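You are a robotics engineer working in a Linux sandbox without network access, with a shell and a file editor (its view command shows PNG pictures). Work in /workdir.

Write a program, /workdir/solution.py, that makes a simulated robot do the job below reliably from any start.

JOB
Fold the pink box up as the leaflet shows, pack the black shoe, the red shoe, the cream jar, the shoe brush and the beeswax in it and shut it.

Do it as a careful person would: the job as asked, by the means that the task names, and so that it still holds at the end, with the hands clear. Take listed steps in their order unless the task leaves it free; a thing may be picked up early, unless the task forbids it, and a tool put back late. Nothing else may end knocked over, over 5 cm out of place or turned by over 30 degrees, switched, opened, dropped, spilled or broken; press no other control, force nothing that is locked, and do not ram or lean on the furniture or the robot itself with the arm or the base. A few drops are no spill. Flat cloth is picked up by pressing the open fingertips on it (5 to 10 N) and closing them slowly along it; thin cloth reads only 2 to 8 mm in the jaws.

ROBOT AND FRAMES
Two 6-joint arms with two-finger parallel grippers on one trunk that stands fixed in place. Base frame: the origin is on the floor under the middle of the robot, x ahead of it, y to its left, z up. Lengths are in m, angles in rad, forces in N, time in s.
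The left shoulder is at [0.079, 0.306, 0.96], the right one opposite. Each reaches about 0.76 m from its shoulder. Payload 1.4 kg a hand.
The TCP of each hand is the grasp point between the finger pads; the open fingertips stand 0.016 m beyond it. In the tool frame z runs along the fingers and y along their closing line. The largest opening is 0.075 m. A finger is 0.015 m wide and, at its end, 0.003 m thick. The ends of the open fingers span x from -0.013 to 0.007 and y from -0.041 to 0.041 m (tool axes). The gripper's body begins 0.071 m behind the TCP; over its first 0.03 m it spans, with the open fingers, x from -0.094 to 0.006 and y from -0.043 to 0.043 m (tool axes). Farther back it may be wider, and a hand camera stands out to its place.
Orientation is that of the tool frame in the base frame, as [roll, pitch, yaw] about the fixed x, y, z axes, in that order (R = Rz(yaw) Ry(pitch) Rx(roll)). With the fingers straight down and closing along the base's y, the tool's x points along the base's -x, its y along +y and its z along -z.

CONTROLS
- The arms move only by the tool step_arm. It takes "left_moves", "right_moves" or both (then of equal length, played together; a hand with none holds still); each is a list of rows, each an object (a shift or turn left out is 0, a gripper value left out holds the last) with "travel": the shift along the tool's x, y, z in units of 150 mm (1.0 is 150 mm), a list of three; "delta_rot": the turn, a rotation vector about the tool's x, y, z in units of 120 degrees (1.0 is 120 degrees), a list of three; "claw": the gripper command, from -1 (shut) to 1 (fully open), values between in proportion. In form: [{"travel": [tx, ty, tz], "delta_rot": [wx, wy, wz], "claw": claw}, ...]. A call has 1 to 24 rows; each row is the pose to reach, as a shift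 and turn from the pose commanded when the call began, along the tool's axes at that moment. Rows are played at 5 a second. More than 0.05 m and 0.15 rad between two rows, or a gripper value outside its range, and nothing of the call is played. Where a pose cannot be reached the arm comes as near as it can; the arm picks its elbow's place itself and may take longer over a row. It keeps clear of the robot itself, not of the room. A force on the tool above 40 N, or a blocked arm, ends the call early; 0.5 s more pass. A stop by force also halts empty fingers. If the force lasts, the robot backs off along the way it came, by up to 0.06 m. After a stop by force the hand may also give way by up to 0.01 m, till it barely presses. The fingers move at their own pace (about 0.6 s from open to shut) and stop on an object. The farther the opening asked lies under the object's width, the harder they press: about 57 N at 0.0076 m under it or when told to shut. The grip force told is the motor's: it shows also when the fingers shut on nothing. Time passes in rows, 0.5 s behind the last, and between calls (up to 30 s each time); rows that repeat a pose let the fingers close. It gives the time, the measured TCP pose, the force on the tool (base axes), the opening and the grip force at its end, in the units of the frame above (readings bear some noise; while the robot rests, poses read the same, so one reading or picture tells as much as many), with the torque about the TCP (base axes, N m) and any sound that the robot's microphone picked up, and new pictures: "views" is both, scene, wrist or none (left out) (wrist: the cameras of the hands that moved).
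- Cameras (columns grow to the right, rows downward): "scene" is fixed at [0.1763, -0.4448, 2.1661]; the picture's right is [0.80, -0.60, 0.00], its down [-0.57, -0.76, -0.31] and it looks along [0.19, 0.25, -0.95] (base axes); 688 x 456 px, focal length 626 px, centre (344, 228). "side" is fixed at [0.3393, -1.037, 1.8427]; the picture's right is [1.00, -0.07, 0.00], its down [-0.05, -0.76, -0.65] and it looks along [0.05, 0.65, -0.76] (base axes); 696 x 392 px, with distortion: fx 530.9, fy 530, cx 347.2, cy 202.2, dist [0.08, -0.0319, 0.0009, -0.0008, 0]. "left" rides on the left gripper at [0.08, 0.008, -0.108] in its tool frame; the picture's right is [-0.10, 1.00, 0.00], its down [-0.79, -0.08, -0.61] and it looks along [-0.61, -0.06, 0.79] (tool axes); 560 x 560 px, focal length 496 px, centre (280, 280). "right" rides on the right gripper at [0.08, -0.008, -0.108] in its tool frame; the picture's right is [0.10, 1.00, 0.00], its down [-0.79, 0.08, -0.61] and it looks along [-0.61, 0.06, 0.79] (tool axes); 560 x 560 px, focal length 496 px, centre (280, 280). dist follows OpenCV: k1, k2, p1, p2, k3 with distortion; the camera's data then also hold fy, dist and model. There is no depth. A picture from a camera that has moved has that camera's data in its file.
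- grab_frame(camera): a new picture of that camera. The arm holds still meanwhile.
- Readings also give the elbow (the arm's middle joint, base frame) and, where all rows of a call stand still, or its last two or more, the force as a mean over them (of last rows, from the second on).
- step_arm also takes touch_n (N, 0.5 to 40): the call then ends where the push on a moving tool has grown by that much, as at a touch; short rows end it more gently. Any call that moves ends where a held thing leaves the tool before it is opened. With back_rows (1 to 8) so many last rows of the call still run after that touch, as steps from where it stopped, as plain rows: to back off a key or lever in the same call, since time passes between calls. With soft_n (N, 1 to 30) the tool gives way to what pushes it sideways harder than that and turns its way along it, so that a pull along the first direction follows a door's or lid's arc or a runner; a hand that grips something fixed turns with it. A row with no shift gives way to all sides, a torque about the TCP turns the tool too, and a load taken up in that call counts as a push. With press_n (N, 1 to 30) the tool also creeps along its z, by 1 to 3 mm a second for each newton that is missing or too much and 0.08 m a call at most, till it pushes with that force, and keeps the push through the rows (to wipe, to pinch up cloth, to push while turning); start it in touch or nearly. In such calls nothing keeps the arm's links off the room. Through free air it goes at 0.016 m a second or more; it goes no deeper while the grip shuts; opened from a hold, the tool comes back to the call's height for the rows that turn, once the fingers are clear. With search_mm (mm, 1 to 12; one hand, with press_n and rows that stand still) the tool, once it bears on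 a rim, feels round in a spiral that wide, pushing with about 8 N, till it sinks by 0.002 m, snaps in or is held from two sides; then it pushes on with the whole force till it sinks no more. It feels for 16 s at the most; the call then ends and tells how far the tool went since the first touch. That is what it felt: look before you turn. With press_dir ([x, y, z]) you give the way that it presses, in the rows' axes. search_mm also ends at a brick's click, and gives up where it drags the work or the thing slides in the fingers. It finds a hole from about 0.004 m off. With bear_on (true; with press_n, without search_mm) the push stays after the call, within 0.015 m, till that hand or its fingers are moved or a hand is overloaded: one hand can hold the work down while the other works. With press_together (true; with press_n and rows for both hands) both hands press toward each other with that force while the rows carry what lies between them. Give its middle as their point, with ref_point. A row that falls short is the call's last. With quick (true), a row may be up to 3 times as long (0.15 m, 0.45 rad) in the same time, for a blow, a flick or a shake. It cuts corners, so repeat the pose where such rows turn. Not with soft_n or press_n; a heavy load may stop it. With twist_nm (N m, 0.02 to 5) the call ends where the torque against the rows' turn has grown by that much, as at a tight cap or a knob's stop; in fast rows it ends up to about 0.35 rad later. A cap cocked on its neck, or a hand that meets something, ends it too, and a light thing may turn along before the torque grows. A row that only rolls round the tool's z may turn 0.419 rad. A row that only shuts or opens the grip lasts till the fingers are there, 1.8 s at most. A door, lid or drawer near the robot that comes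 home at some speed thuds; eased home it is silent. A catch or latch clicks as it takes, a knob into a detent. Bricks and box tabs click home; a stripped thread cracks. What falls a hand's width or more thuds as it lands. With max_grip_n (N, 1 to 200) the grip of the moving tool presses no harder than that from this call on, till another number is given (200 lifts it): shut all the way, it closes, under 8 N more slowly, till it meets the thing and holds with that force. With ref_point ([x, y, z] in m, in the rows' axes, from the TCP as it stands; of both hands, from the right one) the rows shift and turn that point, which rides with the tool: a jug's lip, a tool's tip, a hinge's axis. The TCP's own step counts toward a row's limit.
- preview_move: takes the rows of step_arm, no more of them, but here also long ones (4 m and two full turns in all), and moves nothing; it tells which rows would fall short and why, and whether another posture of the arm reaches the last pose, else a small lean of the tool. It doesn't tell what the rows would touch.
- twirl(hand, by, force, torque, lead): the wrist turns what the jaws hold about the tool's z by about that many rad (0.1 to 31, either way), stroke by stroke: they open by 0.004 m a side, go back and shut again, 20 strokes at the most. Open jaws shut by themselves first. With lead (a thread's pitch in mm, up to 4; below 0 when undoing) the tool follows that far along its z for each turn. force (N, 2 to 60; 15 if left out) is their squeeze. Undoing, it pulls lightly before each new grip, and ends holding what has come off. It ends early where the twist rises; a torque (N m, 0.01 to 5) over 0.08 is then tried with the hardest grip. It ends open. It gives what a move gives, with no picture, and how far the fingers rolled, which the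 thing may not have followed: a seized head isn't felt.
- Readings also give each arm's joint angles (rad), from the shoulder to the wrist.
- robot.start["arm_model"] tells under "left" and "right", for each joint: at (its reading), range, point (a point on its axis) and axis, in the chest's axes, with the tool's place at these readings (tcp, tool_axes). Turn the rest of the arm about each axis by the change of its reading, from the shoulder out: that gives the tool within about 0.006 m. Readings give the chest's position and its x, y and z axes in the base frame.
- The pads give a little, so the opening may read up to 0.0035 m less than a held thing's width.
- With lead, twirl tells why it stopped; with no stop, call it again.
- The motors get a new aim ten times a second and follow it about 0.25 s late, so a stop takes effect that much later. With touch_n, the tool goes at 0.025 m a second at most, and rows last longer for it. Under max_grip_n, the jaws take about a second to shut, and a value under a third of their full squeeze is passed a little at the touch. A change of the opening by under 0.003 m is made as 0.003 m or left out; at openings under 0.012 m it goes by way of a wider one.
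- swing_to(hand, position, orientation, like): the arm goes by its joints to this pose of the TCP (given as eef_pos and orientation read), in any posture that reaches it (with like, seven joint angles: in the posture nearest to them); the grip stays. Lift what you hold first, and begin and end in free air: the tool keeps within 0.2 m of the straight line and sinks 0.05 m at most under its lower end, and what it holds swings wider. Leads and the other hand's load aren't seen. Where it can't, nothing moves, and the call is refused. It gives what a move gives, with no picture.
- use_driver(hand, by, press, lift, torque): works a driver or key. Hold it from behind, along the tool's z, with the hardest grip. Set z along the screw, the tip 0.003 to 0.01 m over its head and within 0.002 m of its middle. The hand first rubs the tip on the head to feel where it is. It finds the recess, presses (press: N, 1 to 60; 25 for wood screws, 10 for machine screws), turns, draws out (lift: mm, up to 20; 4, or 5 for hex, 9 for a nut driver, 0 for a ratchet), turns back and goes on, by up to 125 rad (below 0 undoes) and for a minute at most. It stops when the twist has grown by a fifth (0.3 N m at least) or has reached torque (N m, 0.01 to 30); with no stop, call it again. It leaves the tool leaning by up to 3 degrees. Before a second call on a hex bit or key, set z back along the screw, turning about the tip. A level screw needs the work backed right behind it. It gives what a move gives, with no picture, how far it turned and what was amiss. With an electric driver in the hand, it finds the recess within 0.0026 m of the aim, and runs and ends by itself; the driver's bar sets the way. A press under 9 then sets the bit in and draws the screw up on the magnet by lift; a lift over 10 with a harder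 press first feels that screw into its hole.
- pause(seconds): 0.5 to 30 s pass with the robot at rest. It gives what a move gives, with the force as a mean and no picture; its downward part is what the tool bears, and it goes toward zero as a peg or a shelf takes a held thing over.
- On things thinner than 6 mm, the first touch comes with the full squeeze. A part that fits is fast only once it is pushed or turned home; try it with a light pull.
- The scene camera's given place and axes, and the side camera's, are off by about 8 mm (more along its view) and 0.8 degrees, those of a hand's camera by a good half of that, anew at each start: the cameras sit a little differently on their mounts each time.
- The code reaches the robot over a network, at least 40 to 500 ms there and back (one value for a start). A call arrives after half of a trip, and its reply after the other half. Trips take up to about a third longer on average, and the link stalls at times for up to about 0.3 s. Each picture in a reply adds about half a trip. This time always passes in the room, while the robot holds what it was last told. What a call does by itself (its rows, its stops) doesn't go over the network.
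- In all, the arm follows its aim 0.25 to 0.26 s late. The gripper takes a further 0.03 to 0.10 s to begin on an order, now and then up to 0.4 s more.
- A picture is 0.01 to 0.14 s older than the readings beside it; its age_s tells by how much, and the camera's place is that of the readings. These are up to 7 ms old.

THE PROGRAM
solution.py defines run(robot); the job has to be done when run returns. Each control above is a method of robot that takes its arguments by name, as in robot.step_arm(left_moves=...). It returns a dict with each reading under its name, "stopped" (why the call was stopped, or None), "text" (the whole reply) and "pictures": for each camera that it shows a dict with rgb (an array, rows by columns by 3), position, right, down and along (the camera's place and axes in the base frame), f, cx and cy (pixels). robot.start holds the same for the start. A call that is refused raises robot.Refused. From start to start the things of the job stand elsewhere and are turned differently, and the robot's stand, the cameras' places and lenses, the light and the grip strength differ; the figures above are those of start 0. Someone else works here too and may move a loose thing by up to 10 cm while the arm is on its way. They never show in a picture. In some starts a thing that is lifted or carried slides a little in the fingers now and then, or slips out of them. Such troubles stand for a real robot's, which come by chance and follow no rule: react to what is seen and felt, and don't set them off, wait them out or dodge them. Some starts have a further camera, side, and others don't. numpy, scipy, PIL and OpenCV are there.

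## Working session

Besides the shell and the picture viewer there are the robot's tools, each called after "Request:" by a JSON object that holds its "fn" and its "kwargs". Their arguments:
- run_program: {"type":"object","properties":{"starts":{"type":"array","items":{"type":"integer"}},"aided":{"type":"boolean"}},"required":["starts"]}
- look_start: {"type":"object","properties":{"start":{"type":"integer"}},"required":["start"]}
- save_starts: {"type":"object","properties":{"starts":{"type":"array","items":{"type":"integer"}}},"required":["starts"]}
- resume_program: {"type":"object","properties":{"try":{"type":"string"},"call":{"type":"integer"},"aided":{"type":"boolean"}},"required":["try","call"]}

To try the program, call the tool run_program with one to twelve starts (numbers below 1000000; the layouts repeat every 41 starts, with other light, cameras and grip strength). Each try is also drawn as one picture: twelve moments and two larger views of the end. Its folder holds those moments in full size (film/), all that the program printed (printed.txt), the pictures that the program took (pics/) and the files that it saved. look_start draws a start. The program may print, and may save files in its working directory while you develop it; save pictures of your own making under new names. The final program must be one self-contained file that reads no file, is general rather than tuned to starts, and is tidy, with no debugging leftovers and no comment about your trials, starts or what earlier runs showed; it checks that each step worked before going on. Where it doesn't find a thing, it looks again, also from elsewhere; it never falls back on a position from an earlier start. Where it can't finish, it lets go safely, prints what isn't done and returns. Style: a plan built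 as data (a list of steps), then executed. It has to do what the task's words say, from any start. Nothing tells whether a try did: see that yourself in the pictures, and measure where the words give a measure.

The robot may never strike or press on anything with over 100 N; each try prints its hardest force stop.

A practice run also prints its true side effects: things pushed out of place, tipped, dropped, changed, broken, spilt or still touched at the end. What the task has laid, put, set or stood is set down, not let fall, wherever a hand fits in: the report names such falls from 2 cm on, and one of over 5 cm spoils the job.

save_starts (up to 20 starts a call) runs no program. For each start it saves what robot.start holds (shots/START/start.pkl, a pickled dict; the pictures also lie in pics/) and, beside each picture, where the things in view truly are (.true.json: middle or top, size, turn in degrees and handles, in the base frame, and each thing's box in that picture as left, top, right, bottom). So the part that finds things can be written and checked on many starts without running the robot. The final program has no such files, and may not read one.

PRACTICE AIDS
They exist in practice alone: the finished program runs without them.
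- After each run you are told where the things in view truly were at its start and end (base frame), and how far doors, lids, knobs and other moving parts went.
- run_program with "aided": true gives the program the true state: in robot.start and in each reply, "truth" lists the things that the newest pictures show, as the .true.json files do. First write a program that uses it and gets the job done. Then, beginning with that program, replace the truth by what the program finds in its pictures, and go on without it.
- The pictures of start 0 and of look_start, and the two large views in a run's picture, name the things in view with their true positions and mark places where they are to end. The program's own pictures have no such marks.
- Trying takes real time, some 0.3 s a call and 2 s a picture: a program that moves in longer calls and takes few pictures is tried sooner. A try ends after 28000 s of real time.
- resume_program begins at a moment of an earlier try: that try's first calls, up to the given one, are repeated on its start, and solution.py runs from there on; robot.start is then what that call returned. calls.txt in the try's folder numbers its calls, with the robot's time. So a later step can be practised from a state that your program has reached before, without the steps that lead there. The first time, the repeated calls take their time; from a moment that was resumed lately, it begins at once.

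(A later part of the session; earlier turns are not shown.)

```bash
cd /workdir && (nohup ./alldry.sh > v/alldry.out 2>&1 &) ; cat src/a_geom.py src/b_box.py
```

```text
"""Fold the pink box from its flat blank, pack five things into it and shut it.

Lengths are in mm and poses are 4x4 matrices. Angles are in degrees, but for joint angles (rad).
The geometry works on whole arrays of poses at once.
"""
import contextlib
import copy
import functools
import itertools
import re

import cv2
import numpy as np
from scipy.ndimage import map_coordinates, maximum_filter1d
from scipy.spatial import cKDTree
from scipy.spatial.transform import Rotation

HANDS = ("left", "right")
OTHER = {"left": "right", "right": "left"}
SIDE = {"left": 1, "right": -1}
TABLE = 740.0
ENDS = ("left", "right")
NOTHING = np.zeros((0, 3))
THINGS = {"black shoe": (112, 45, 30), "red shoe": (112, 45, 30), "cream jar": (44, 44, 30),
          "shoe brush": (85, 26, 26), "beeswax": (50, 30, 22)}
ROUNDNESS = {"black shoe": 2.5, "red shoe": 2.5, "cream jar": 2}       # the norm in which an outline is a circle


class Stuck(Exception):
    """A step cannot be finished."""


def expect(condition, trouble):
    if not condition:
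        raise Stuck(trouble)


# ---------------------------------------------------------------- poses

def sin(degrees):
    return np.sin(np.radians(degrees))


def cos(degrees):
    return np.cos(np.radians(degrees))


def bearing(x, y):
    return np.degrees(np.arctan2(y, x))


def wrap(degrees, period=360.0):
    return (degrees + period / 2) % period - period / 2


def length(vectors):
    return np.linalg.norm(vectors, axis=-1)


def unit(vectors):
    return vectors / (length(vectors)[..., None] + 1e-12)


def shift(x=0.0, y=0.0, z=0.0):
    pose = np.zeros(np.broadcast(x, y, z).shape + (1, 1)) + np.eye(4)
    pose[..., 0, 3], pose[..., 1, 3], pose[..., 2, 3] = x, y, z
    return pose


def _about(i, j, degrees):
    pose = np.zeros(np.shape(degrees) + (1, 1)) + np.eye(4)
    pose[..., i, i] = pose[..., j, j] = cos(degrees)
    pose[..., j, i] = sin(degrees)
    pose[..., i, j] = -pose[..., j, i]
    return pose


def rx(degrees):
    return _about(1, 2, degrees)


def ry(degrees):
    return _about(2, 0, degrees)


def rz(degrees):
    return _about(0, 1, degrees)


def pose_of(axes, position=(0, 0, 0)):
    pose = shift(*position)
    pose[:3, :3] = axes
    return pose


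def nudge(six):
    """The pose of a shift (mm) and a rotation vector (degrees)."""
    return pose_of(cv2.Rodrigues(np.radians(six[3:6]))[0], six[:3])


def inverse(pose):
    result = pose.copy()
    result[..., :3, :3] = pose[..., :3, :3].swapaxes(-1, -2)
    result[..., :3, 3:] = -result[..., :3, :3] @ pose[..., :3, 3:]
    return result


def apply(pose, points):
    offset = pose[..., :3, 3]
    return np.asarray(points, float) @ pose[..., :3, :3].swapaxes(-1, -2) + (offset if np.ndim(points) == 1 else offset[..., None, :])


def turn_of(pose):
    return Rotation.from_matrix(pose[:3, :3]).as_rotvec(degrees=True)


def blend(a, b, share):
    step = inverse(a) @ b
    return a @ nudge(np.r_[step[:3, 3], turn_of(step)] * share)


def box_at(x, y, yaw):
    return shift(x, y, TABLE) @ rz(yaw)


def place_of(pose):
    return np.array([*pose[:2, 3], bearing(*pose[:2, 0])])


def apart(this, that, period=360):
    """How far two things on the table are from each other, in mm and in degrees."""
    step = place_of(this) - place_of(that)
    return np.array([length(step[:2]), abs(wrap(step[2], period))])


def grid(*axes):
    return np.array(list(itertools.product(*axes)), float)


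# ---------------------------------------------------------------- kinematics

DOWN = ry(180)                      # fingers straight down, closing along y
TIP = 16.0                          # the fingertips' place along the tool's z
OPEN = 75.0
UPPER_ARM, FOREARM, FOREARM_DROP, WRIST = 264.0, 245.0, 60.0, 74.0
LOWER_ARM, ELBOW_ZERO = np.hypot(FOREARM, FOREARM_DROP), 90 - bearing(FOREARM, FOREARM_DROP)
FOOT = {hand: shift(60, 300 * SIDE[hand], 960) for hand in HANDS}
LINK_STEPS = (shift(), shift(20), shift(z=UPPER_ARM), shift(FOREARM, 0, FOREARM_DROP), shift(WRIST), shift())
FLANGE = ry(90) @ shift(44.0, 0, 166.4)
AXES = (2, 1, 1, 1, 2, 0)
LOW = np.array([-2.58, -1.536, -1.536, -1.536, -1.536, -2.059])
HIGH = np.array([2.58, 2.059, 1.483, 1.536, 1.536, 2.059])
STIFFNESS = np.array([80e3, 80e3, 80e3, 10e3, 10e3, 10e3])      # N mm / rad
FLEX = np.array([0.5, 0.5, 1.0, 15.0, 15.0, 15.0]) * 1e-6       # rad / N mm, unseen by the motors
LOAD_FLEX = 0.4 * FLEX
FRICTION = np.array([0.004, 0.0045, 0.004, 0.005, 0.005, 0.005])  # rad by which a joint trails
LINK_WEIGHTS = ((1, (0, 0, 132), 12.8), (2, (122, 0, 30), 9.8), (3, (0, 0, 0), 4.4),
                (4, (0, 0, 0), 3.9), (6, (-30, 0, -100), 7.4))


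def links(hand, q):
    """The frames of the six joints and of the tool."""
    frames, frame = [], FOOT[hand]
    for step, axis, angle in zip(LINK_STEPS, AXES, np.moveaxis(np.degrees(q), -1, 0)):
        frame = frame @ step @ (rx, ry, rz)[axis](angle)
        frames.append(frame)
    return frames + [frame @ FLANGE]


def forward(hand, q):
    return links(hand, q)[6]


def solve(hand, pose):
    """The joint angles for a tool pose."""
    wrist = inverse(FOOT[hand]) @ pose @ inverse(FLANGE)
    x, y, z = np.moveaxis(wrist[..., :3, 3], -1, 0)
    swivel = bearing(x, y)
    axes = rz(-swivel) @ wrist
    pitch, yaw = bearing(axes[..., 0, 0], -axes[..., 2, 0]), np.degrees(np.arcsin(np.clip(axes[..., 1, 0], -1, 1)))
    rest = rz(-yaw) @ ry(-pitch) @ axes
    out, up = np.hypot(x, y) - 20 - WRIST * cos(pitch), z + WRIST * sin(pitch)
    bend = np.degrees(np.arccos(np.clip((out ** 2 + up ** 2 - UPPER_ARM ** 2 - LOWER_ARM ** 2) / (2 * UPPER_ARM * LOWER_ARM), -1, 1)))
    shoulder, elbow = bearing(up, out) - bearing(UPPER_ARM + LOWER_ARM * cos(bend), LOWER_ARM * sin(bend)), bend - ELBOW_ZERO
    return np.radians(np.stack([swivel, shoulder, elbow, wrap(pitch - shoulder - elbow), yaw,
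                                bearing(rest[..., 1, 1], rest[..., 2, 1])], -1))


def slack(q):
    """How far joint angles lie inside the arm's limits, in mm or in hundredths of a radian; below 0 is out of reach."""
    bend = np.maximum(np.degrees(q[..., 2]) + ELBOW_ZERO, 0)
    span = np.hypot(UPPER_ARM + LOWER_ARM * cos(bend), LOWER_ARM * sin(bend))
    return np.minimum(100 * np.minimum(q - LOW, HIGH - q).min(-1), UPPER_ARM + LOWER_ARM - 4 - span)


def torques(frames, point, force):
    """The joint torques with which the arm exerts a force at a point."""
    origins = np.stack([frame[..., :3, 3] for frame in frames[:6]], -2)
    axes = np.stack([frame[..., :3, axis] for frame, axis in zip(frames, AXES)], -2)
    return (np.cross(point[..., None, :] - origins, np.asarray(force)[..., None, :]) * axes).sum(-1)


def sag(frames):
    """How far the links bend beyond the motors under their own weight."""
    return FLEX * sum(torques(frames, apply(frames[link], centre), (0, 0, -weight)) * (np.arange(6) <= link)
                      for link, centre, weight in LINK_WEIGHTS)


# The arm as balls (centre and radius), link by link. The jaws' balls are counted from the pad.
JAW_BALLS = np.array([(7, 1, 9, 0), (-15, 19, -19, 0), (-65, 32, -50, 0), (16, 9, -53, 2)])
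LINK_BALLS = {6: np.array([(-93, 50, -69, 1), (-93, -50, -69, 1), (-59, 50, -92, 0), (-59, -50, -92, 0), (-12, 48, -81, 0),
                           (-12, -48, -81, 0), (-103, 0, -84, 2), (-28, 0, -133, 26), (-40, 0, -165, 28), (-54, 0, -153, 30),
                           (10, 0, -118, 0), (47, 0, -128, 2), (87, 0, -125, 9)]),
              4: np.array([(-4, 0, -16, 33)]),
              3: np.array([(10, 0, 0, 52), (78, 0, 60, 37), (57, 0, 59, 36), (-5, 29, 7, 26), (-5, -29, 7, 26), (72, 0, 38, 34)]),
              2: np.array([(212, 0, 52, 43), (175, 0, 53, 36), (143, 0, 75, 41), (100, 0, 59, 33), (25, 0, 68, 80), (-4, 0, 2, 62)])}
RADII = np.concatenate([JAW_BALLS, JAW_BALLS, *LINK_BALLS.values()])[:, 3].astype(np.float32)
BEHIND_HAND = slice(2 * len(JAW_BALLS) + len(LINK_BALLS[6]), None)
BEAM = np.array([(-100, -430, 806), (162, 430, 870)])           # it carries the arms
COLUMN = 78.0                                                   # the radius of what the beam stands on
ROUND_BEAM = BEAM + [(0, 0, -24), (4, 0, 0)]                    # what the arms keep out of


def balls(frames, gap):
    jaw = JAW_BALLS[:, :3] + np.multiply.outer(gap, [(0, 0.5, 0)])
    return np.concatenate([apply(frames[6], jaw), apply(frames[6], jaw * (1, -1, 1))]
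                          + [apply(frames[link], group[:, :3]) for link, group in LINK_BALLS.items()], -2).astype(np.float32)


def distance_to(block, points):
    return length(np.maximum(np.maximum(block[0] - points, points - block[1]), 0))


# The hand more finely: a finger's far edge and thickness along the tool's z, and the blocks behind the fingers.
FINGER_Z, FINGER_EDGE, FINGER_BACK = (-40, -31, -12, TIP), (-94, -45, -27, -6.3), (24, 15.4, 7.5, 2.7)
BLOCKS = np.array([((-94, -45, -90), (7, 45, -62)), ((-76, -32, -200), (-12, 32, -85)), ((0, -20, -138), (98, 20, -104))])


def hand_clearance(tool, gap, points):
    """How far the hand is from the nearest of the points."""
    if not len(points):
        return np.full(np.shape(gap), np.inf)
    x, y, z = np.moveaxis(apply(inverse(tool), points).astype(np.float32), -1, 0)
    aside = abs(y) - np.asarray(gap)[..., None] / 2
    parts = [(0.75 * (np.interp(z, FINGER_Z, FINGER_EDGE) - x), x - 6.6, -aside, aside - np.interp(z, FINGER_Z, FINGER_BACK), z - TIP, -70 - z)]
    parts += [(low[0] - x, x - high[0], abs(y) - high[1], low[2] - z, z - high[2]) for low, high in BLOCKS.astype(np.float32)]
    return np.min([functools.reduce(np.maximum, sides).min(-1) for sides in parts], 0)


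def hand_bottom(tool, gap):
    """The height of the hand's lowest point, its fingers aside."""
    up = tool[..., 2, :3]
    knuckles = np.minimum(-94 * up[..., 0], 6.6 * up[..., 0]) - abs(up[..., 1]) * (gap / 2 + 24) - 40 * up[..., 2]
    blocks = (BLOCKS * up[..., None, None, :]).min(-2).sum(-1).min(-1)
    return tool[..., 2, 3] + np.minimum(knuckles, blocks)


# ---------------------------------------------------------------- the blank

CARD = 3.0


def _mirrored(half):
    return half + [(-x, y) for x, y in reversed(half)]


def _panels():
    """name: (parent, a point of the crease, bearing away from the crease, outline), all in the flat blank."""
    panels = {
        "base": (None, None, None, _mirrored([(121.5, -70.7), (121.5, 67.4)])),
        "front wall": ("base", (0, -70.7), -90, _mirrored([(121.7, -111.8), (121.7, -70.7)])),
        "wall top": ("front wall", (0, -111.8), -90, _mirrored([(119, -118.4), (119, -111.8)])),
        "inner wall": ("wall top", (0, -118.4), -90, _mirrored([(116.1, -158.3), (119, -118.4)])),
        "back wall": ("base", (0, 67.4), 90, _mirrored([(121.7, 67.4), (121.7, 108.5)])),
        "lid": ("back wall", (0, 108.5), 90, _mirrored([(117.4, 108.5), (117.4, 236.6)])),
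        "lid flap": ("lid", (0, 236.6), 90, _mirrored([(111.9, 236.6), (100.7, 269.1)])),
    }
    for end, sign in (("left", -1), ("right", 1)):
        outward = 90 - 90 * sign
        for name, parent, crease, away, outline in (
                ("side", "base", (121.5, -1.8), outward, [(121.5, -67.4), (162.6, -67.4), (162.6, 63.8), (121.5, 63.8)]),
                ("front ear", end + " side", (142.8, -67.4), -90,
                 [(124.7, -121.2), (150.9, -121.2), (160.9, -101), (160.9, -67.4), (124.7, -67.4)]),
                ("back ear", end + " side", (142.8, 63.8), 90,
                 [(124.7, 63.8), (160.9, 63.8), (160.9, 92), (150.9, 112.2), (124.7, 112.2)]),
                ("wing", "lid", (117.4, 183.0), outward,
                 [(117.4, 114.3), (124.5, 116), (131, 120.7), (138.5, 129.2), (150.3, 149.4), (150.3, 216.9), (117.4, 229.7)]),
                ("tab", "inner wall", None, None, [(50.6, -161.2), (82.5, -161.2), (84.5, -158.3), (48.6, -158.3)])):
            panels[f"{end} {name}"] = (parent, crease and (sign * crease[0], crease[1]), away,
                                       [(sign * x, y) for x, y in outline[::sign]])
    return panels


PANELS = _panels()
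HINGES = [name for name, panel in PANELS.items() if panel[1]]
CREASE = {name: shift(*PANELS[name][1], CARD / 2) @ rz(PANELS[name][2]) for name in HINGES}
UNCREASE = {name: inverse(frame) for name, frame in CREASE.items()}


def _rim(outline, spacing=4.0):
    """Points along a counter-clockwise outline at mid thickness, and the outline's direction there."""
    points, directions = [], []
    for a, b in zip(outline, outline[1:] + outline[:1]):
        a, b = np.array([*a, CARD / 2]), np.array([*b, CARD / 2])
        count = int(length(b - a) // spacing)
        points += [a + (b - a) * (i + 0.5) / count for i in range(count)]
        directions += [unit(b - a)] * count
    return np.array(points), np.array(directions)


RIMS = {name: _rim(panel[3]) for name, panel in PANELS.items()}
SLABS = {name: np.array([(x, y, z) for x, y in panel[3] for z in (0, CARD)]) for name, panel in PANELS.items()}
FACES = {name: rim[0][::2] for name, rim in RIMS.items()}
FACES["lid"] = np.r_[FACES["lid"], grid(range(-102, 103, 17), range(124, 222, 16), [CARD / 2])]


def unfold(box, angles):
    """The pose that carries each panel from the flat blank to its place."""
    poses = {}
    for name, (parent, crease, _, _) in PANELS.items():
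        poses[name] = poses[parent] if parent else box
        if crease:
            poses[name] = poses[name] @ CREASE[name] @ ry(-angles[name]) @ UNCREASE[name]
    return poses


def crease_frame(angles, name):
    return unfold(np.eye(4), angles)[PANELS[name][0]] @ CREASE[name]


def family(*names):
    """Panels with all that hangs on them."""
    children = [child for child, panel in PANELS.items() if panel[0] in names]
    return [*names, *family(*children)] if names else []


def lineage(name):
    """A panel with all that it hangs on, but for the base."""
    return [name, *lineage(PANELS[name][0])] if PANELS[name][0] else []


def surface(angles, without=(), lowest=12.0):
    """Points on the panels that stand off the table, in the box's frame."""
    parts = [apply(pose, FACES[name]) for name, pose in unfold(np.eye(4), angles).items() if name not in without]
    points = np.concatenate(parts)
    return points[points[:, 2] > lowest]


def thing_points(name):
    long, wide, high = THINGS[name]
    points = grid(np.linspace(-1, 1, long // 9), np.linspace(-1, 1, wide // 9), (0.1, 0.5, 1))
    points[:, :2] /= np.maximum(np.linalg.norm(points[:, :2], ROUNDNESS.get(name, np.inf), 1), 1)[:, None]
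    return points * (long / 2, wide / 2, high)
```

```bash
cd /workdir && cat src/c_arm.py src/j_shut.py
```

```text
# ---------------------------------------------------------------- arms

class Pose:
    """Where the tool is to be: its true pose, the jaws' opening and the force it exerts at a point of the tool."""

    def __init__(self, tool, gap=None, force=(0, 0, 0), at=(0, 0, TIP)):
        self.tool, self.gap = tool, gap
        self.force, self.at = np.array(force, float), np.array(at, float)

    def toward(self, other, share):
        gap = None if other.gap is None else self.gap + (other.gap - self.gap) * share
        at = other.at if other.force.any() else self.at
        return Pose(blend(self.tool, other.tool, share), gap, self.force + (other.force - self.force) * share, at)

    def moved(self, frame):
        return Pose(frame @ self.tool, self.gap, self.force @ frame[:3, :3].T, self.at)

    def point(self, tool=None):
        return apply(self.tool if tool is None else tool, self.at[..., None, :])[..., 0, :]

    def __getitem__(self, index):
        return Pose(self.tool[index], self.gap[index], self.force[index], self.at[index])


def stack(poses):
    """Many poses as one that holds arrays."""
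    return Pose(*(np.array([getattr(pose, name) for pose in poses], float) for name in ("tool", "gap", "force", "at")))


class Arm:
    """One arm, steered in true poses: its calibration, give under load and friction are made up for."""

    def __init__(self, cell, hand):
        self.cell, self.hand, self.calibrated, self.load, self.sent = cell, hand, False, None, []
        self.goal = Pose(np.eye(4), self.gap())
        self.resume()

    def reading(self, name):
        return self.cell.readings[f"{self.hand}_{name}"]

    def read_pose(self):
        return pose_of(Rotation.from_euler("xyz", self.reading("orientation")).as_matrix(),
                       np.array(self.reading("eef_pos")) * 1000)

    def joints(self):
        return solve(self.hand, self.read_pose())

    def gap(self):
        return self.reading("finger_gap") * 1000

    def force(self):
        return np.array(self.reading("ft_force"))

    def bent_joints(self):
        """The joint angles with the links' bend under their weight and under the force asked for."""
        q = self.joints()
        frames = links(self.hand, q)
        return q + sag(frames) - LOAD_FLEX * torques(frames, self.goal.point(frames[6]), self.goal.force)

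    def tool(self):
        world = self.cell.world
        return world.stand(self.hand) @ forward(self.hand, self.bent_joints() + world.offsets(self.hand))

    def push(self):
        """The force that the tool exerts, from how far its joints give way."""
        q = self.joints()
        frames = links(self.hand, q)
        give = (torques(frames, self.goal.point(frames[6]), np.eye(3)) / STIFFNESS).T
        return np.linalg.lstsq(give, self.command - self.trail - self.trim - q, rcond=None)[0]

    def plan(self, pose):
        """The readings to expect at a pose, the command that gives them, and the margin to the arm's limits."""
        q = solve(self.hand, inverse(self.cell.world.stand(self.hand)) @ pose.tool)
        frames = links(self.hand, q)
        load = torques(frames, pose.point(frames[6]), pose.force)
        expected = q - self.cell.world.offsets(self.hand) - sag(frames) + LOAD_FLEX * load
        command = expected + load / STIFFNESS
        return expected, command, np.minimum(slack(q), slack(command))

    def swing(self, pose):
        """Go by the joints to a pose in free air."""
        _, command, margin = self.plan(pose)
        expect(margin > 0, f"the {self.hand} arm cannot reach its place")
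        target, sign = forward(self.hand, command), -SIDE[self.hand]
        like = [sign * command[0], command[1], 0.0, command[2] + np.pi / 2, command[3],
                np.pi / 2 - sign * command[4], sign * command[5]]
        self.cell.call("swing_to", hand=self.hand, position=(target[:3, 3] / 1000).tolist(),
                       orientation=Rotation.from_matrix(target[:3, :3]).as_euler("xyz").tolist(),
                       like=[float(angle) for angle in like])
        self.start_from(pose.tool, command)
        if pose.gap is not None and abs(pose.gap - self.goal.gap) > 0.5:
            self.move(pose)

    def row_count(self, before, after, step, turn):
        """How many rows the way between two poses takes."""
        _, commands, margins = self.plan(stack([before, after]))
        expect(margins[1] > min(margins[0], 0) - 1, f"the {self.hand} arm cannot reach its place")
        way = inverse(forward(self.hand, commands[0])) @ forward(self.hand, commands[1])
        return int(max(length(way[:3, 3]) / step, length(turn_of(way)) / turn)) + 1

    def encode(self, rows):
        """The rows of one call of step_arm; each joint is led by as much as its friction holds it back."""
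        origin, moves, self.sent = inverse(forward(self.hand, self.command)), [], []
        for pose, aim in zip(rows, self.plan(stack(rows))[1]):
            self.trail = np.clip(self.trail + 2 * (aim - self.aim), -FRICTION, FRICTION)
            self.goal, self.aim = pose, aim
            self.command = np.clip(aim + self.trail + self.trim, LOW + 0.003, HIGH - 0.003)
            self.sent.append((self.goal, self.aim, self.trail, self.command))
            way = origin @ forward(self.hand, self.command)
            moves.append({"travel": (way[:3, 3] / 150).tolist(), "delta_rot": (turn_of(way) / 120).tolist(),
                          "claw": float(np.clip(2 * pose.gap / OPEN - 1, -1, 1))})
        return moves

    def fell_short(self, row, by):
        """Go on from the row with which a call ended, at a little less than was asked."""
        self.goal, self.aim, self.trail, self.command = self.sent[row - 1]
        self.astray += by

    def move(self, *poses, **options):
        self.cell.move({self: poses}, **options)

    def settle(self, within=0.8):
        """Trim the command in free air till the fingertips stand where they should."""
        for _ in range(4):
            miss = inverse(self.goal.tool) @ self.tool()
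            if np.linalg.norm(apply(miss, (0, 0, TIP)) - (0, 0, TIP)) < within and np.linalg.norm(turn_of(miss)) < 0.5:
                return
            error = self.plan(self.goal)[0] - self.joints()
            self.trail = np.clip(self.trail + 4 * error, -FRICTION, FRICTION)
            self.trim = np.clip(self.trim + 0.7 * error, -0.012, 0.012)
            self.move(self.goal)

    def squeeze(self):
        """Shut the jaws anew till they lie flat on the card: they stop short on a flap that gives way. Tells if they hold it."""
        for _ in range(3):
            if self.gap() > 2.6:
                self.move(*[Pose(self.goal.tool, 13.0, self.goal.force, self.goal.at)] * 2, *[self.goal] * 4)
                print("  squeezed", self.gap())  #D
        return 1 < self.gap() < 6

    def start_from(self, tool, command):
        self.goal, self.command, self.aim = Pose(tool, self.goal.gap), command, command
        self.trail, self.trim, self.astray = np.zeros(6), np.zeros(6), 0.0

    def resume(self):
        """Take the arm's measured place as its command, after a call that was stopped."""
        self.goal = Pose(self.goal.tool, self.goal.gap)
        self.start_from(self.tool(), self.joints())


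class Cell:
    """The robot, its latest readings and what is known of its surroundings."""

    def __init__(self, robot):
        self.robot, self.readings = robot, robot.start
        self.world = World()
        self.near_edge, self.left_edge = 0.0, 1000.0
        self.fixtures, self.things, self.packed = NOTHING, {}, {}
        self.put_aside, self.drawn, self.in_reach = set(), [], set()
        self.creased, self.clicks, self.station, self.setbacks = set(), 0, self.world.box(), []
        self.arms = {hand: Arm(self, hand) for hand in HANDS}

    def inside_table(self, points):
        return np.minimum(points[..., 0] - self.near_edge, self.left_edge - points[..., 1])

    def contents(self):
        """Points on the packed things, in the box's frame."""
        return np.concatenate([NOTHING] + [apply(pose, thing_points(name)) for name, pose in self.packed.items()])

    def loose_points(self, without=None):
        return np.concatenate([NOTHING] + [apply(pose, thing_points(name)) for name, pose in self.things.items() if name != without])

    def obstacles(self, without=None):
        """Points on all that stands on the table."""
        box = apply(self.world.box(), np.r_[surface(self.world.angles()), self.contents()])
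        return np.r_[self.fixtures, box, self.loose_points(without)]

    def call(self, name, **arguments):
        reply = getattr(self.robot, name)(**arguments)
        if "left_eef_pos" in reply:
            self.readings = reply
        self.clicks += sum(line.count("click") for line in reply["text"].splitlines() if line.startswith("heard"))
        return reply

    def move(self, ways, step=25.0, turn=6.0, holding=False, **options):
        """Move one arm, or both in step, through poses. A slip from the jaws is a fault only while holding."""
        rows = {arm: [arm.goal] for arm in ways}
        for poses in zip(*ways.values()):
            ends = {arm: Pose(pose.tool, rows[arm][-1].gap if pose.gap is None else pose.gap, pose.force, pose.at)
                    for arm, pose in zip(ways, poses)}
            count = max(arm.row_count(rows[arm][-1], end, step, turn) for arm, end in ends.items())
            for arm, end in ends.items():
                rows[arm] += [rows[arm][-1].toward(end, (i + 1) / count) for i in range(count)]
        first, count = 1, len(next(iter(rows.values())))
        while first < count:
            kept = {arm: [arm.goal] * count for arm in self.arms.values()}
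            reply = self.call("step_arm", **{f"{arm.hand}_moves": arm.encode(way[first:first + 24]) for arm, way in rows.items()}, **options)
            if reply["stopped"]:
                for arm in kept:
                    arm.resume()
                row = re.search(r"stopped in row (\d+)", reply["text"])
                expect(row and "left the tool" in reply["stopped"] and not holding, f"a move was stopped ({reply['stopped']})")
                return self.move({arm: way[first + int(row[1]) - 1:] for arm, way in {**kept, **rows}.items()}, step, turn, **options)
            short = re.search(r"out of reach\D*(\d+).*short by ([\d.]+) m and ([\d.]+) rad", reply["text"])
            for arm in rows if short else ():
                arm.fell_short(int(short[1]), 1000 * float(short[2]) + 200 * float(short[3]))
            expect(not short or max(arm.astray for arm in rows) < 14, "an arm cannot follow its way")
            first += int(short[1]) if short else 24

    def look(self, camera):
        """A picture, taken when the arm that carries the camera has come to rest."""
        arm, corners = self.arms.get(camera), np.diag([150, 150, 1])
        for _ in range(6 if arm else 0):
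            before = apply(arm.read_pose(), corners)
            self.call("pause", seconds=0.5)
            if length(apply(arm.read_pose(), corners) - before).max() < 1.5:
                break
        return View(camera, self.call("grab_frame", camera=camera)["pictures"][camera], arm)


# ---------------------------------------------------------------- shutting the lid

class Sweep(Way):
    """The fingers' slanted edges raise the lid and hook over its rim; then their tips press it down."""

    WALL, LID, TORQUE, GAP = 41.1, 128.1, 240.0, 50.0
    RAMP, HOOK = np.array([-24.0, 0, -8]), np.array([-45.0, 0, -31])

    def __init__(self, angles, phase):
        self.frame, self.rest, self.phase = crease_frame(angles, "back wall"), angles["back wall"] + angles["lid"], phase
        self.reach = 54.0

    def at(self, spot, x, z, lean, force):
        return Pose(self.frame @ shift(x, 0, z) @ ry(lean) @ rz(180) @ DOWN @ shift(*-spot), self.GAP,
                    self.frame[:3, :3] @ (force[0], 0, force[1]), spot)

    def behind(self, angle):
        """The lid and the back wall rise as one."""
        radius, spot = self.WALL + self.LID + 1, self.RAMP + (self.HOOK - self.RAMP) * np.clip((angle - 72) / 24, 0, 1)
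        need = self.TORQUE / radius * np.clip((angle - self.rest) / 25, 0, 1)
        return self.at(spot, radius * cos(angle), radius * sin(angle), np.clip(95 - angle, 0, 45), (-need * sin(angle), need * cos(angle)))

    def hooked(self, slope):
        """Pushing down the lid keeps the box from sliding."""
        need, along = self.TORQUE / self.LID, np.interp(slope, (50, 75), (2, 5))
        force = along * cos(slope) - need * sin(slope), -along * sin(slope) - need * cos(slope)
        return self.at(self.HOOK, -(self.LID + 1) * cos(slope), self.WALL + (self.LID + 1) * sin(slope), np.interp(slope, (38, 56), (-12, 0)), force)

    def on_lid(self, slope, lean=45, back=-0.3, down=4.5):
        off = CARD / 2 + FINGER_END * abs(sin(lean - slope))
        x, z = off * sin(slope) - self.reach * cos(slope), self.WALL + self.reach * sin(slope) + off * cos(slope)
        return self.at(np.array([0, 0, TIP]), x, z, lean, (back, -down))

    def feel_lid(self, lean=45):
        """The lid's slope, and how far along it the fingertips stand. They sink in a little as they press."""
        x, _, z = apply(inverse(self.frame) @ self.arm.tool(), (0, 0, TIP)) - (0, 0, self.WALL)
        off = CARD / 2 + FINGER_END * abs(sin(lean - bearing(-x, z))) - 0.19 * length(self.arm.push())
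        return bearing(-x, z) - bearing(np.hypot(x, z), off), np.hypot(x, z)

    def outline(self):
        start = self.behind(self.rest - 10)
        return [[Pose(shift(z=60) @ start.tool, self.GAP), start, self.behind(70), self.behind(98), self.hooked(78)],
                [self.hooked(56), self.hooked(36), self.on_lid(31, -12), self.on_lid(28, 15), self.on_lid(0, 0, 0, 13)],
                [self.on_lid(26), self.on_lid(8, 45, -4.5, 12)]][self.phase]


class Shoehorn(Finger):
    """The back of a finger folds the lid's flap in by its edge, and guides that down behind the front wall."""

    STAGES = ((25, 2, 56, 0.5), (25, -5, 54, 2.6), (24, -11, 52, 3.5), (22, -16, 50, 3.9))      # the lid's slope, x, z, push
    DESCENT = ((18, -16, 43, 3.9), (14, -15, 38, 3.7), (10, -14, 38, 3.2))

    def tip(self, x, z, push=0.0):
        return self.at(x + 2.7, z, 20, 60.0, (-push, 0), inner=True)

    def holds_flap(self):
        """Whether the finger is behind the front wall with the flap against it."""
        return -25 < self.place()[0] < -7.5 and self.push()[0] < -1.8

    def outline(self):
        return [self.tip(32, 95), self.tip(22, 57), self.tip(*self.STAGES[-1][1:]), self.tip(*self.DESCENT[1][1:])]


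def shut_ways(angles, _):
    walls, frame = surface(angles, family("back wall") + FRONT), crease_frame(angles, "front wall")
    horns = [Shoehorn(frame, sense, pitch) for sense in (1, -1) for pitch in (-30, -20, -10, 0, 10, 20)]
    helps = (Ways(front_pinches(-100, -70, 70, 100), surface({**angles, "back wall": 90, "lid": 12}, FRONT)), None,
             Ways(horns, surface({**angles, "back wall": 90, "lid": 77}, FRONT + ["lid", "lid flap"])))
    return [(Ways([Sweep(angles, phase)], walls), help) for phase, help in enumerate(helps)]


def lower_lid(cell, sweep, pinch):
    """Bring the lid up and over till its flap hangs just above the front wall."""
    arm, (top, start) = sweep.arm, sweep.outline()[:2]
    arm.move(top, top, top.toward(start, 0.5))
    arm.settle(1.5)
    arm.move(start, step=12)
    arm.move(*[sweep.behind(angle) for angle in np.linspace(sweep.rest - 6, 98, 18)], sweep.hooked(80), step=10)
    show("hooked", sweep)
    expect(arm.push()[2] < -1.8, "the fingers did not hook over the lid's rim")
    cell.world.set_angle("back wall", 90, 1)
    cell.world.set_angle("lid", 12, 3)
    let_go(pinch)
    park(cell, pinch.arm.hand)
    arm.move(*[sweep.hooked(slope) for slope in (74, 68, 62, 56, 52, 48, 44, 40, 36)], step=6)
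    show(36, sweep)
    arm.move(*[sweep.on_lid(*stage) for stage in ((34, -12), (33, -12), (32, 0), (31, 15), (30, 30), (29, 45))], step=6)
    show(29, sweep)
    cell.world.set_angle("lid", 62, 3)


def lead_lid(cell, sweep, horn, slope, x, z, push, within=2.0):
    """Bring the lid to a slope, with the force that this turns out to take, and the other hand to a place.

    While that pushes, the lid is not eased: the box would slide.
    """
    for _ in range(5):
        down = sweep.press + 0.7 * push
        cell.move({sweep.arm: [sweep.on_lid(slope, 45, -0.3 - max(0.75 * push, 0.38 * down - 1), down)],
                   horn.arm: [horn.tip(x, z, push)]}, step=4, turn=3)
        off = sweep.feel_lid()[0] - slope
        show(("A", slope, "%.1f %.1f" % (off, down)), sweep); show("   B", horn)  #D
        off = max(off, 0) if push else off
        sweep.press = np.clip(sweep.press + np.clip(0.45 * off, -3, 3), -2, 18)
        if abs(off) < within:
            return True
    return False


def steer_flap_in(cell, sweep, horn):
    """One hand presses the lid down while the other holds its flap in. Tells whether that has gone inside."""
    sweep.reach, sweep.press = sweep.feel_lid()[1], 3.5
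    lead_lid(cell, sweep, horn, 25, 22, 57, 0, within=1.5)
    horn.arm.settle()
    for stage in horn.STAGES:
        lead_lid(cell, sweep, horn, *stage)
    for more in (1, 2):
        if horn.place()[0] > -10:
            lead_lid(cell, sweep, horn, *np.add(horn.STAGES[-1], (0, 0, 0, more)))
    inside = all(horn.holds_flap() and lead_lid(cell, sweep, horn, *stage, within=3.5) for stage in horn.DESCENT[:-1])
    if inside:      # the lid goes on down only as far as the finger lets it
        lead_lid(cell, sweep, horn, *horn.DESCENT[-1])
    x, z = horn.place()
    horn.arm.move(horn.tip(x - 2.7, z, 1.5), horn.tip(x + 2, max(z, 52)), horn.tip(32, 75), step=5)
    show(("out", inside), sweep)
    return inside


def press_home(sweep):
    """Press the lid right down and ease off. Tells whether it stays down."""
    arm = sweep.arm
    arm.move(sweep.on_lid(4, 20, 0, 12), sweep.on_lid(0, 0, 0, 13), sweep.on_lid(0, 0, 0, 13), step=4)
    show("home", sweep)
    arm.cell.call("pause", seconds=5)
    arm.move(sweep.on_lid(0, 0, 0, 0.1), sweep.on_lid(16, 0, 0, 0.1), step=3)
    arm.cell.call("pause", seconds=3)
    show("eased", sweep)
    return arm.push()[2] > -1.5


def tuck_flap(cell, sweep, horn):
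    """The lid would spring open if it were let go, so it stays under the fingers till its flap is in and holds it."""
    for _ in range(4):
        with contextlib.suppress(Stuck, cell.robot.Refused):
            travel(horn.arm, horn.outline()[0])
            cell.world.set_angle("lid", 90 - sweep.feel_lid()[0], 3)
            with contextlib.suppress(Stuck):
                check_box(cell, [horn.arm.hand], sweep, horn)
            print("  lid felt", sweep.feel_lid(), believed(cell.world), truebox())  #D
            if steer_flap_in(cell, sweep, horn):
                park(cell, horn.arm.hand)
                if press_home(sweep):
                    break
        sweep.arm.astray = horn.arm.astray = 0.0
        sweep.arm.move(sweep.on_lid(27, 45, -2, 3), step=4)
        if sweep.feel_lid()[0] < 18:
            break
    sweep.arm.move(Pose(shift(z=50) @ sweep.arm.goal.tool), step=8)


def shut_lid(cell, _, sweep, pinch, *later):
    world, before, horn = cell.world, cell.world.box(), later[-1]
    take_places(cell, sweep, pinch)
    horn.follow(before, world.box())
    try:
        lower_lid(cell, sweep, pinch)
        tuck_flap(cell, sweep, horn)
        for crease, angle in (("back wall", 88), ("lid", 93), ("lid flap", 86)):
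            world.set_angle(crease, angle, 1.5)
        park(cell)
        view = cell.look("scene")
        find_box(world, view)
        print("  lid covers %.2f" % world.card_share(view, "lid"))  #D
        expect(world.card_share(view, "lid") > 0.95, "the lid has come open again")
    except (Stuck, cell.robot.Refused):
        world.set_angle("back wall", 50, 12)
        world.set_angle("lid", 0.6 * world.angle("lid"), 20)
        raise
```

```bash
cd /workdir && cat src/k_run.py src/e_start.py
```

```text
# ---------------------------------------------------------------- the plan

EASY, POOR, PATIENCE = 12.5, 4.0, 8         # scores of ways, and setbacks that one stage may have


class Fold:
    """A step that turns a crease, and maybe others along with it, to some angle at least. It may need another step first."""

    def __init__(self, name, ways, act, least, after=None, along=()):
        self.name, self.ways, self.act, self.least, self.after, self.creases = name, ways, act, least, after, (name, *along)

    def done(self, cell):
        return min(map(cell.world.angle, self.creases)) >= self.least

    def ready(self, cell):
        return self.after is None or self.after.done(cell)

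    def planner(self, cell):
        return functools.partial(arrange, cell, self.ways(cell.world.angles(), self.name))

    def perform(self, cell, ways):
        make_room(cell, Space(cell, [], [pose for way in ways for pose in way.outline()]))
        self.act(cell, self.name, *ways)
        survey(cell)
        expect(self.done(cell), f"the {self.name} did not stay folded")


class Crease(Fold):
    """A fold that keeps only if it has once been led far past its place."""

    def done(self, cell):
        return self.name in cell.creased and super().done(cell)


class Pack:
    """A step that puts a thing into the box. One that lies out of easy reach is brought nearer first."""

    def __init__(self, name):
        self.name = name

    def done(self, cell):
        return self.name in cell.packed

    def ready(self, cell):
        return self.name in cell.things

    def planner(self, cell):
        if not self.ready(cell):
            return lambda box, least: (least, [])
        transfers = Transfers(cell, self.name, cell.obstacles(self.name))
        without_box = Transfers(cell, self.name, np.r_[cell.fixtures, cell.loose_points(self.name)])
        drags = ways_out(cell, self.name) if without_box.hope < HOPELESS else []
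        if drags:
            return lambda box, least: (EASY, drags)
        inside = np.r_[surface(cell.world.angles()), cell.contents()]
        handy = transfers.easy or self.name in cell.put_aside
        nearer = functools.cache(lambda: ways_aside(cell, self.name, Space(cell, [])))

        def plan(box, least):
            goal, obstacles = slots(cell, self.name, box)[0], np.r_[cell.fixtures, apply(box, inside)]
            score, ways = transfers.best(goal, obstacles, least, 12)
            if without_box.hope > transfers.hope + 3:       # where it is now, the box is in the hand's way
                its_score, its_ways = without_box.best(goal, obstacles, score, 12)
                if its_ways and sweep(its_ways[0].arm, stack(its_ways[0].outline()), obstacles)[0].min() > 10:
                    return its_score, its_ways
            return (score, ways) if (score > EASY and not transfers.allowance) or handy or not nearer() else (EASY, nearer())

        return plan

    def perform(self, cell, ways):
        (draw_out if isinstance(ways[0], Drag) else transfer)(cell, self.name, *ways)
        survey(cell)


class Calibrate:
    """A step that gives an arm its bearings, and with it the camera over the table."""

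    def __init__(self, hand):
        self.hand = hand

    def done(self, cell):
        return cell.arms[self.hand].calibrated

    def perform(self, cell):
        survey(cell, surroundings=True)
        calibrate(cell, self.hand)
        survey(cell, surroundings=True)


class Unhem:
    """A step that gets a thing out of an awkward place while the flat blank leaves room for that. Shoes are hard to hold askew."""

    def __init__(self, name):
        self.name = name

    def done(self, cell):
        return self.name in cell.in_reach

    def perform(self, cell):
        cell.in_reach.add(self.name)
        for _ in range(2):
            unhem(cell, self.name, 9 if self.name.endswith("shoe") else HOPELESS)


def setbacks_at(cell, box):
    return sum((apart(box, other) < (35, 20)).all() for other in cell.setbacks)


def choose_station(cell, planners):
    """The pose of the box at which the open steps are easiest, allowing for what it takes to get it there."""
    here, points = cell.world.box(), surface(cell.world.angles(), lowest=0)[::2]
    things = [cKDTree(apply(pose, thing_points(name))) for name, pose in cell.things.items()]
    routes, best = Routes(cell), [-np.inf, None]

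    def cost(box):
        way, overhang = apart(box, here), -cell.inside_table(apply(box, SLABS["base"])).min()
        in_the_way = sum(thing.query(apply(box, points), distance_upper_bound=30)[0].min() < 30 for thing in things)
        moving = 0.15 + way[0] / 1000 + way[1] / 300 + 0.1 * in_the_way
        lid_away = max(box[0, 1], 0)
        return moving * (box is not here) + max(overhang, 0) / 300 + 0.5 * lid_away + 0.15 * setbacks_at(cell, box) ** 2

    def consider(boxes):
        for its_cost, box in sorted(zip(map(cost, boxes), boxes), key=lambda option: option[0]):
            worth, feasible = len(planners) - its_cost, False
            for step, planner in planners.items():
                if worth <= best[0]:
                    break
                score, ways = planner(box, POOR)
                worth -= 1 - min((score - POOR) / 12, 1) ** 2
                feasible |= bool(ways) and step.ready(cell)
            else:
                if feasible and worth > best[0] and (box is here or routes.to(box) is not None):
                    best[:] = worth, box

    def with_room(places):
        boxes = box_at(*places.T)
        return list(boxes[box_room(cell, boxes) > 15])

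    consider([here] + with_room(grid(range(300, 501, 40), range(-120, 121, 60), range(-180, 180, 30))))
    if best[0] < 0.35:
        consider(with_room(grid(range(260, 521, 20), range(-240, 241, 40), range(-180, 180, 15))))
    for steps in ((20, 30, 15), (10, 15, 7.5)):
        if best[1] is not None and best[1] is not here:
            consider(with_room(place_of(best[1]) + grid(*[(-each, 0, each) for each in steps])))
    expect(best[1] is not None, "there is no place for the box at which the arms can go on")
    print("== station", place_of(best[1]), "%.2f" % best[0])  #D
    return best[1]


def in_turn(cell, steps):
    steps[0].perform(cell)


def easiest_first(cell, steps):
    """Do one of a stage's open steps, after moving the box if none is easy where it is."""
    def best_here():
        options = [(*planner(cell.world.box(), 0.0), step) for step, planner in planners.items() if step.ready(cell)]
        return max(options, key=lambda option: min(option[0], EASY + 4), default=(0, [], None))

    planners, cell.station = {step: step.planner(cell) for step in steps}, cell.world.box()
    score, ways, step = best_here()
    if score < EASY or setbacks_at(cell, cell.station) > 1:
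        cell.station = choose_station(cell, planners)
        bring_box(cell, cell.station)
        planners = {step: step.planner(cell) for step in steps}
        score, ways, step = best_here()
    expect(ways, "the arms cannot reach what is to be done")
    note(step, score, ways)  #D
    step.perform(cell, ways)


LIFTS = [Fold(f"{end} side", lift_side_ways, lift_side, 25) for end in ENDS]
PLAN = [
    ("calibrate the arms", in_turn, [Calibrate(hand) for hand in HANDS]),
    ("bring the things within reach", in_turn, [Unhem(name) for name in THINGS]),
    ("fold up the sides", easiest_first, LIFTS + [Crease(lift.name, bend_side_ways, bend_side, 72, after=lift) for lift in LIFTS]),
    ("fold the four ears in", easiest_first,
     [Crease(f"{end} {which} ear", ear_ways, turn_flap, 70) for which in ("front", "back") for end in ENDS]),
    ("fold the front wall up, over and into its slots", easiest_first, [Fold("front wall", roll_ways, roll_front, 75, along=["inner wall"])]),
    ("raise the back wall with the lid", easiest_first, [Fold("back wall", raise_lid_ways, raise_lid, 20)]),
    ("fold the lid's wings in", easiest_first, [Crease(f"{end} wing", wing_ways, turn_flap, 75) for end in ENDS]),
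    ("fold the lid's flap in", easiest_first, [Crease("lid flap", flap_ways, turn_flap, 45)]),
    ("pack the things", easiest_first, [Pack(name) for name in THINGS]),
    ("shut the lid", easiest_first, [Fold("lid", shut_ways, shut_lid, 80, along=["back wall"])]),
]


def finish(cell, advance, steps):
    """Work at a stage till all its steps are seen to be done, or patience runs out. Tells which."""
    cell.setbacks, troubles = [], (Stuck, cell.robot.Refused)
    for _ in range(len(steps) + PATIENCE):
        if all(step.done(cell) for step in steps):
            break
        try:
            advance(cell, [step for step in steps if not step.done(cell)])
        except troubles as trouble:
            print("Setback:", trouble)
            cell.setbacks.append(cell.station)
            withdraw(cell)
            with contextlib.suppress(*troubles):
                survey(cell)
    return all(step.done(cell) for step in steps)


def run(robot):
    cell = Cell(robot)
    cell = begin(robot)  #D
    for index, (title, advance, steps) in enumerate(PLAN):
        if skip(cell, index, title): continue  #D
        if not finish(cell, advance, steps):
            withdraw(cell)
            print("Not done:", "; ".join(stage[0] for stage in PLAN[index:]))
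            return
    print("The box is folded, packed and shut.")


# ---------------------------------------------------------------- getting about, looking round and calibrating

EYE = np.array([80.0, 0, -108.0])               # a hand camera's place in the tool
GAZE = unit([-0.39, 0, 0.92])                   # the middle of the part of its picture that the fingers leave free


def upright(hand, point, lean=0.0, tilt=0.0, roll=0.0):
    """The tool's turn over a point: leaning out from the arm's foot, tilted sideways and rolled."""
    return rz(bearing(point[0] - 60, point[1] - 300 * SIDE[hand])) @ ry(-lean) @ rx(tilt) @ rz(roll) @ DOWN


def aimed(turn, target, distance):
    """The tool pose with the given turn whose camera looks at the target."""
    return shift(*(np.asarray(target) - apply(turn, EYE + GAZE * distance))) @ turn


def steepness(eye, target):
    return bearing(length((eye - target)[..., :2]), (eye - target)[..., 2])


def raised(arm, tool, height):
    """A pose so much higher; where the arm needs that, drawn in or out or leaning out. It may still be out of reach."""
    centre = shift(*tool[:3, 3]) @ rz(bearing(*(tool - FOOT[arm.hand])[:2, 3]))
    draws, leans = grid((0, 12, 25, 45, 70, -25, -50), (0, 6, 12, 20, 30)).T
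    tools = centre @ shift(-draws, 0, height) @ ry(-leans) @ inverse(centre) @ tool
    margins = arm.plan(Pose(tools))[2]
    return tools[np.where(margins > 1.5, abs(draws) + 2 * leans, 1000 - margins).argmin()] if height > 0 else tool


def travel(arm, pose):
    """Go to a pose, high enough for the hand and its load to pass over all that stands on the table."""
    obstacles, best, ends = arm.cell.obstacles(), (-np.inf, None), np.array([arm.goal.tool, pose.tool])
    for level in TABLE + np.array([0, 100, 140, 180, 220, 260, 300]):
        lifted = np.array([raised(arm, end, level - end[2, 3]) for end in ends])
        if level > TABLE and (arm.plan(Pose(lifted))[2] < np.minimum(arm.plan(Pose(ends))[2], 1)).any():
            continue
        q = solve(arm.hand, np.array([ends[0], *lifted, ends[1]]))
        way = forward(arm.hand, np.concatenate([np.linspace(q[i], q[i + 1], count)[1:] for i, count in enumerate((4, 24, 4))]))
        room = hand_clearance(way, np.full(len(way), OPEN), obstacles)
        if arm.load is not None:
            room = np.minimum(room, cKDTree(obstacles).query(apply(way, arm.load))[0].min(1))
        room = room[np.min(length(way[:, None, :3, 3] - ends[:, :3, 3]), 1) > 15].min(initial=ENOUGH)
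        best = max(best, (room, lifted, way), key=lambda option: option[0])
        if room >= ENOUGH:
            break
    _, (up, over), way = best
    if arm.load is not None:
        return arm.move(*map(Pose, way), step=30, turn=7, holding=True)
    if up[2, 3] > ends[0, 2, 3]:
        arm.move(Pose(up), step=40)
    try:
        arm.swing(Pose(over, pose.gap))
    except arm.cell.robot.Refused:
        arm.move(*[Pose(tool, pose.gap) for tool in way[3:-3]], step=30, turn=7)
    if over[2, 3] > ends[1, 2, 3]:
        arm.move(pose, step=35)


def park(cell, *hands, back=0):
    """Take hands out of the way and out of the scene camera's view."""
    for hand in hands or HANDS:
        arm, place = cell.arms[hand], (200 - 140 * back, (560 + 40 * back) * SIDE[hand], 990)
        if length(arm.goal.tool[:3, 3] - place) > 30 or arm.goal.gap < OPEN - 3:
            travel(arm, Pose(shift(*place) @ upright(hand, place), OPEN))


def back_off(arm):
    """Set down what the hand holds, let go, and draw the fingers out of whatever they are in."""
    if arm.goal.force.any() or length(arm.push()) > 2:
        arm.move(Pose(arm.tool()), step=15)
    arm.astray = 0.0
    if arm.load is not None and arm.gap() > 8:
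        drop = apply(arm.goal.tool, arm.load)[:, 2].min() - TABLE
        for _ in range(int(drop / 8) + 1):
            arm.move(Pose(shift(z=-8) @ arm.goal.tool, 0.0))
            if arm.push()[2] < -3:
                break
    arm.load, gap = None, min(arm.gap() + 14, OPEN)
    if arm.goal.tool[2, 3] < TABLE + 200:
        arm.move(*[Pose(arm.goal.tool, gap)] * 3, max_grip_n=200)
        with contextlib.suppress(Stuck):
            arm.move(Pose(arm.goal.tool @ shift(z=-30)), step=10)
        while arm.goal.tool[2, 3] < TABLE + 200:
            arm.move(Pose(raised(arm, arm.goal.tool, 40)), step=15)


def withdraw(cell):
    """Free both hands and park them, as far as that can be done."""
    steps = [functools.partial(back_off, arm) for arm in cell.arms.values()]
    for step in steps + [functools.partial(park, cell, hand) for hand in HANDS * 2]:
        with contextlib.suppress(Stuck, cell.robot.Refused):
            step()


def find_box(world, view):
    """Bring the box's place up to date from a picture of the whole table, also if it has been moved."""
    best = 0.0, None
    for reach, turn, grain in ((0, 0, 0), (40, 16, 6), (140, 56, 10), (260, 180, 16)):
        state = world.state
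        for _ in range(2 if reach and world.loose_creases() else 1):
            if reach:
                state = world.search_box(view, 16, 6, world.search_box(view, reach, turn, state, grain), grain=4)
            trial = copy.deepcopy(world)
            trial.set_box(world.box(state), *((20, 8) if reach else (4, 1.5)))
            trial.search_angles(view)
            state = trial.state
        best = max(best, (trial.see_box(view), trial), key=lambda fit: fit[0])
        if best[0] > (0.8 if reach < 40 else 0.6):
            world.state, world.covariance = best[1].state, best[1].covariance
            return
    raise Stuck("the box cannot be made out")


def peek(arm, target, like=None, distance=260):
    """A picture of a spot, taken as steeply as can be and from a pose that is like another one."""
    choices = grid((-10, 5, 20, 35), [0], range(-120, 121, 20))
    poses = stack([Pose(aimed(upright(arm.hand, target, *choice), target, distance), OPEN) for choice in choices])
    room = sweep(arm, poses, arm.cell.obstacles(), spare=-10)[0] * (steepness(apply(poses.tool, EYE), target) > 42)
    expect(room.max() > 5, f"the {arm.hand} hand cannot get a view")
    costs = length(solve(arm.hand, poses.tool) - solve(arm.hand, arm.goal.tool if like is None else like)) + choices[:, 0] / 25
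    travel(arm, poses[np.where(room > 5, costs, np.inf).argmin()])
    return arm.cell.look(arm.hand)


def find_thing(cell, view, name):
    """Look for a thing where it was, and then all over the table."""
    tiles = grid(np.arange(cell.near_edge + 90, 800, 180), np.arange(cell.left_edge - 90, -720, -180))
    last = [([cell.things[name][:2, 3]], 20)] if name in cell.things else []
    for centres, reach in last + [(tiles, 94)]:
        score, pose = see_thing(view, cell.world, name, centres, reach)
        if score > SURE[name] and cell.inside_table(pose[:2, 3]) > -5:
            cell.things[name] = pose
            return True
    return False


def look_round(cell, names):
    """Search the table with the hands' cameras, for things that the camera over it does not show."""
    spots = grid(cell.near_edge + np.array([90, 290]), np.arange(cell.left_edge - 90, -640, -200))
    for spot in sorted(spots, key=lambda spot: spot[1]):
        arm = cell.arms[HANDS[int(spot[1] < 0)]]
        if all(name in cell.things for name in names):
            break
        with contextlib.suppress(Stuck, cell.robot.Refused):
            park(cell, OTHER[arm.hand])
            view = peek(arm, (*spot, TABLE), distance=370)
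            for name in names:
                if name not in cell.things:
                    find_thing(cell, view, name)
    park(cell)


def survey(cell, surroundings=False):
    """With the hands parked, see where the box and the loose things are, and if wanted all else."""
    world = cell.world
    park(cell)
    view = cell.look("scene")
    find_box(world, view)
    if surroundings:
        cell.near_edge, cell.left_edge = see_table(view, world)
    missing = [name for name in THINGS if name not in cell.packed and not find_thing(cell, view, name)]
    if surroundings:
        leaflet, match = see_leaflet(view, world)
        expect(match > 0.6, "the leaflet cannot be made out")
        cell.fixtures = apply(leaflet, LEAFLET)
        cell.fixtures = np.r_[cell.fixtures, see_bystanders(view, world, cell.obstacles())]
    unknown = [name for name in missing if name not in cell.things]
    if unknown:
        park(cell, back=1)
        view = cell.look("scene")
        unknown = [name for name in unknown if not find_thing(cell, view, name)]
    if unknown and all(arm.calibrated for arm in cell.arms.values()):
        look_round(cell, unknown)
    take_stock(cell)
    print("  survey", world.state[:3], believed(world), "|", truebox(), hinges(), "missing", missing, thing_errors(cell))  #D


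def calibration_views(cell, hand, count):
    """Poses as unlike each other as can be from which the hand's camera sees the blank's rim."""
    arm, box, random = cell.arms[hand], cell.world.box(), np.random.default_rng(len(cell.setbacks))
    corners = apply(box, [(x, y, 0) for x in (-135, 135) for y in (-125, 110, 230)])
    poses = stack([Pose(aimed(upright(hand, target, *random.uniform((-10, -35, -100), (35, 35, 100))), target,
                              random.uniform(250, 330)), OPEN) for target in random.choice(corners, 1500)])
    x, y, z = poses.point().T
    poses = poses[(x > 250) & (x < 500) & (y * SIDE[hand] > -130) & (np.minimum(z, apply(poses.tool, EYE)[:, 2]) > TABLE + 100)]
    poses = poses[sweep(arm, poses, cell.fixtures, spare=-30)[0] > 15]
    joints = arm.plan(poses)[0] * (2, 2, 2, 1.5, 1.5, 0.7)
    chosen = [np.linalg.norm(joints - joints.mean(0), axis=1).argmin()]
    while len(chosen) < count:
        chosen.append(np.linalg.norm(joints[:, None] - joints[chosen], axis=2).min(1).argmax())
    return [poses[i] for i in chosen]


def calibrate(cell, hand, wanted=7):
    """Learn where an arm's fingers truly are from pictures of them and of the flat blank, which must lie still."""
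    arm, world = cell.arms[hand], cell.world
    before, fingers, matched = copy.deepcopy(world), False, 0
    for pose in calibration_views(cell, hand, 2 * wanted):
        try:
            travel(arm, pose)
        except cell.robot.Refused:
            continue
        view = cell.look(hand)
        fingers = fingers or world.see_fingers(view)
        if matched < 2:
            matched += world.see_box(view, world.search_box(view, 48, 8), (30, 20)) > 0.6
        else:
            matched += world.see_box(view) > 0.6
        if fingers and matched >= wanted:
            break
    park(cell, hand)
    after, view = copy.deepcopy(before), cell.look("scene")
    find_box(after, view)
    if not fingers or matched < wanted or (apart(after.box(), before.box()) > (3, 1)).any():
        cell.world = after
        raise Stuck(f"the {hand} arm's calibration did not come out")
    world.see_box(view)
    arm.calibrated = True
```

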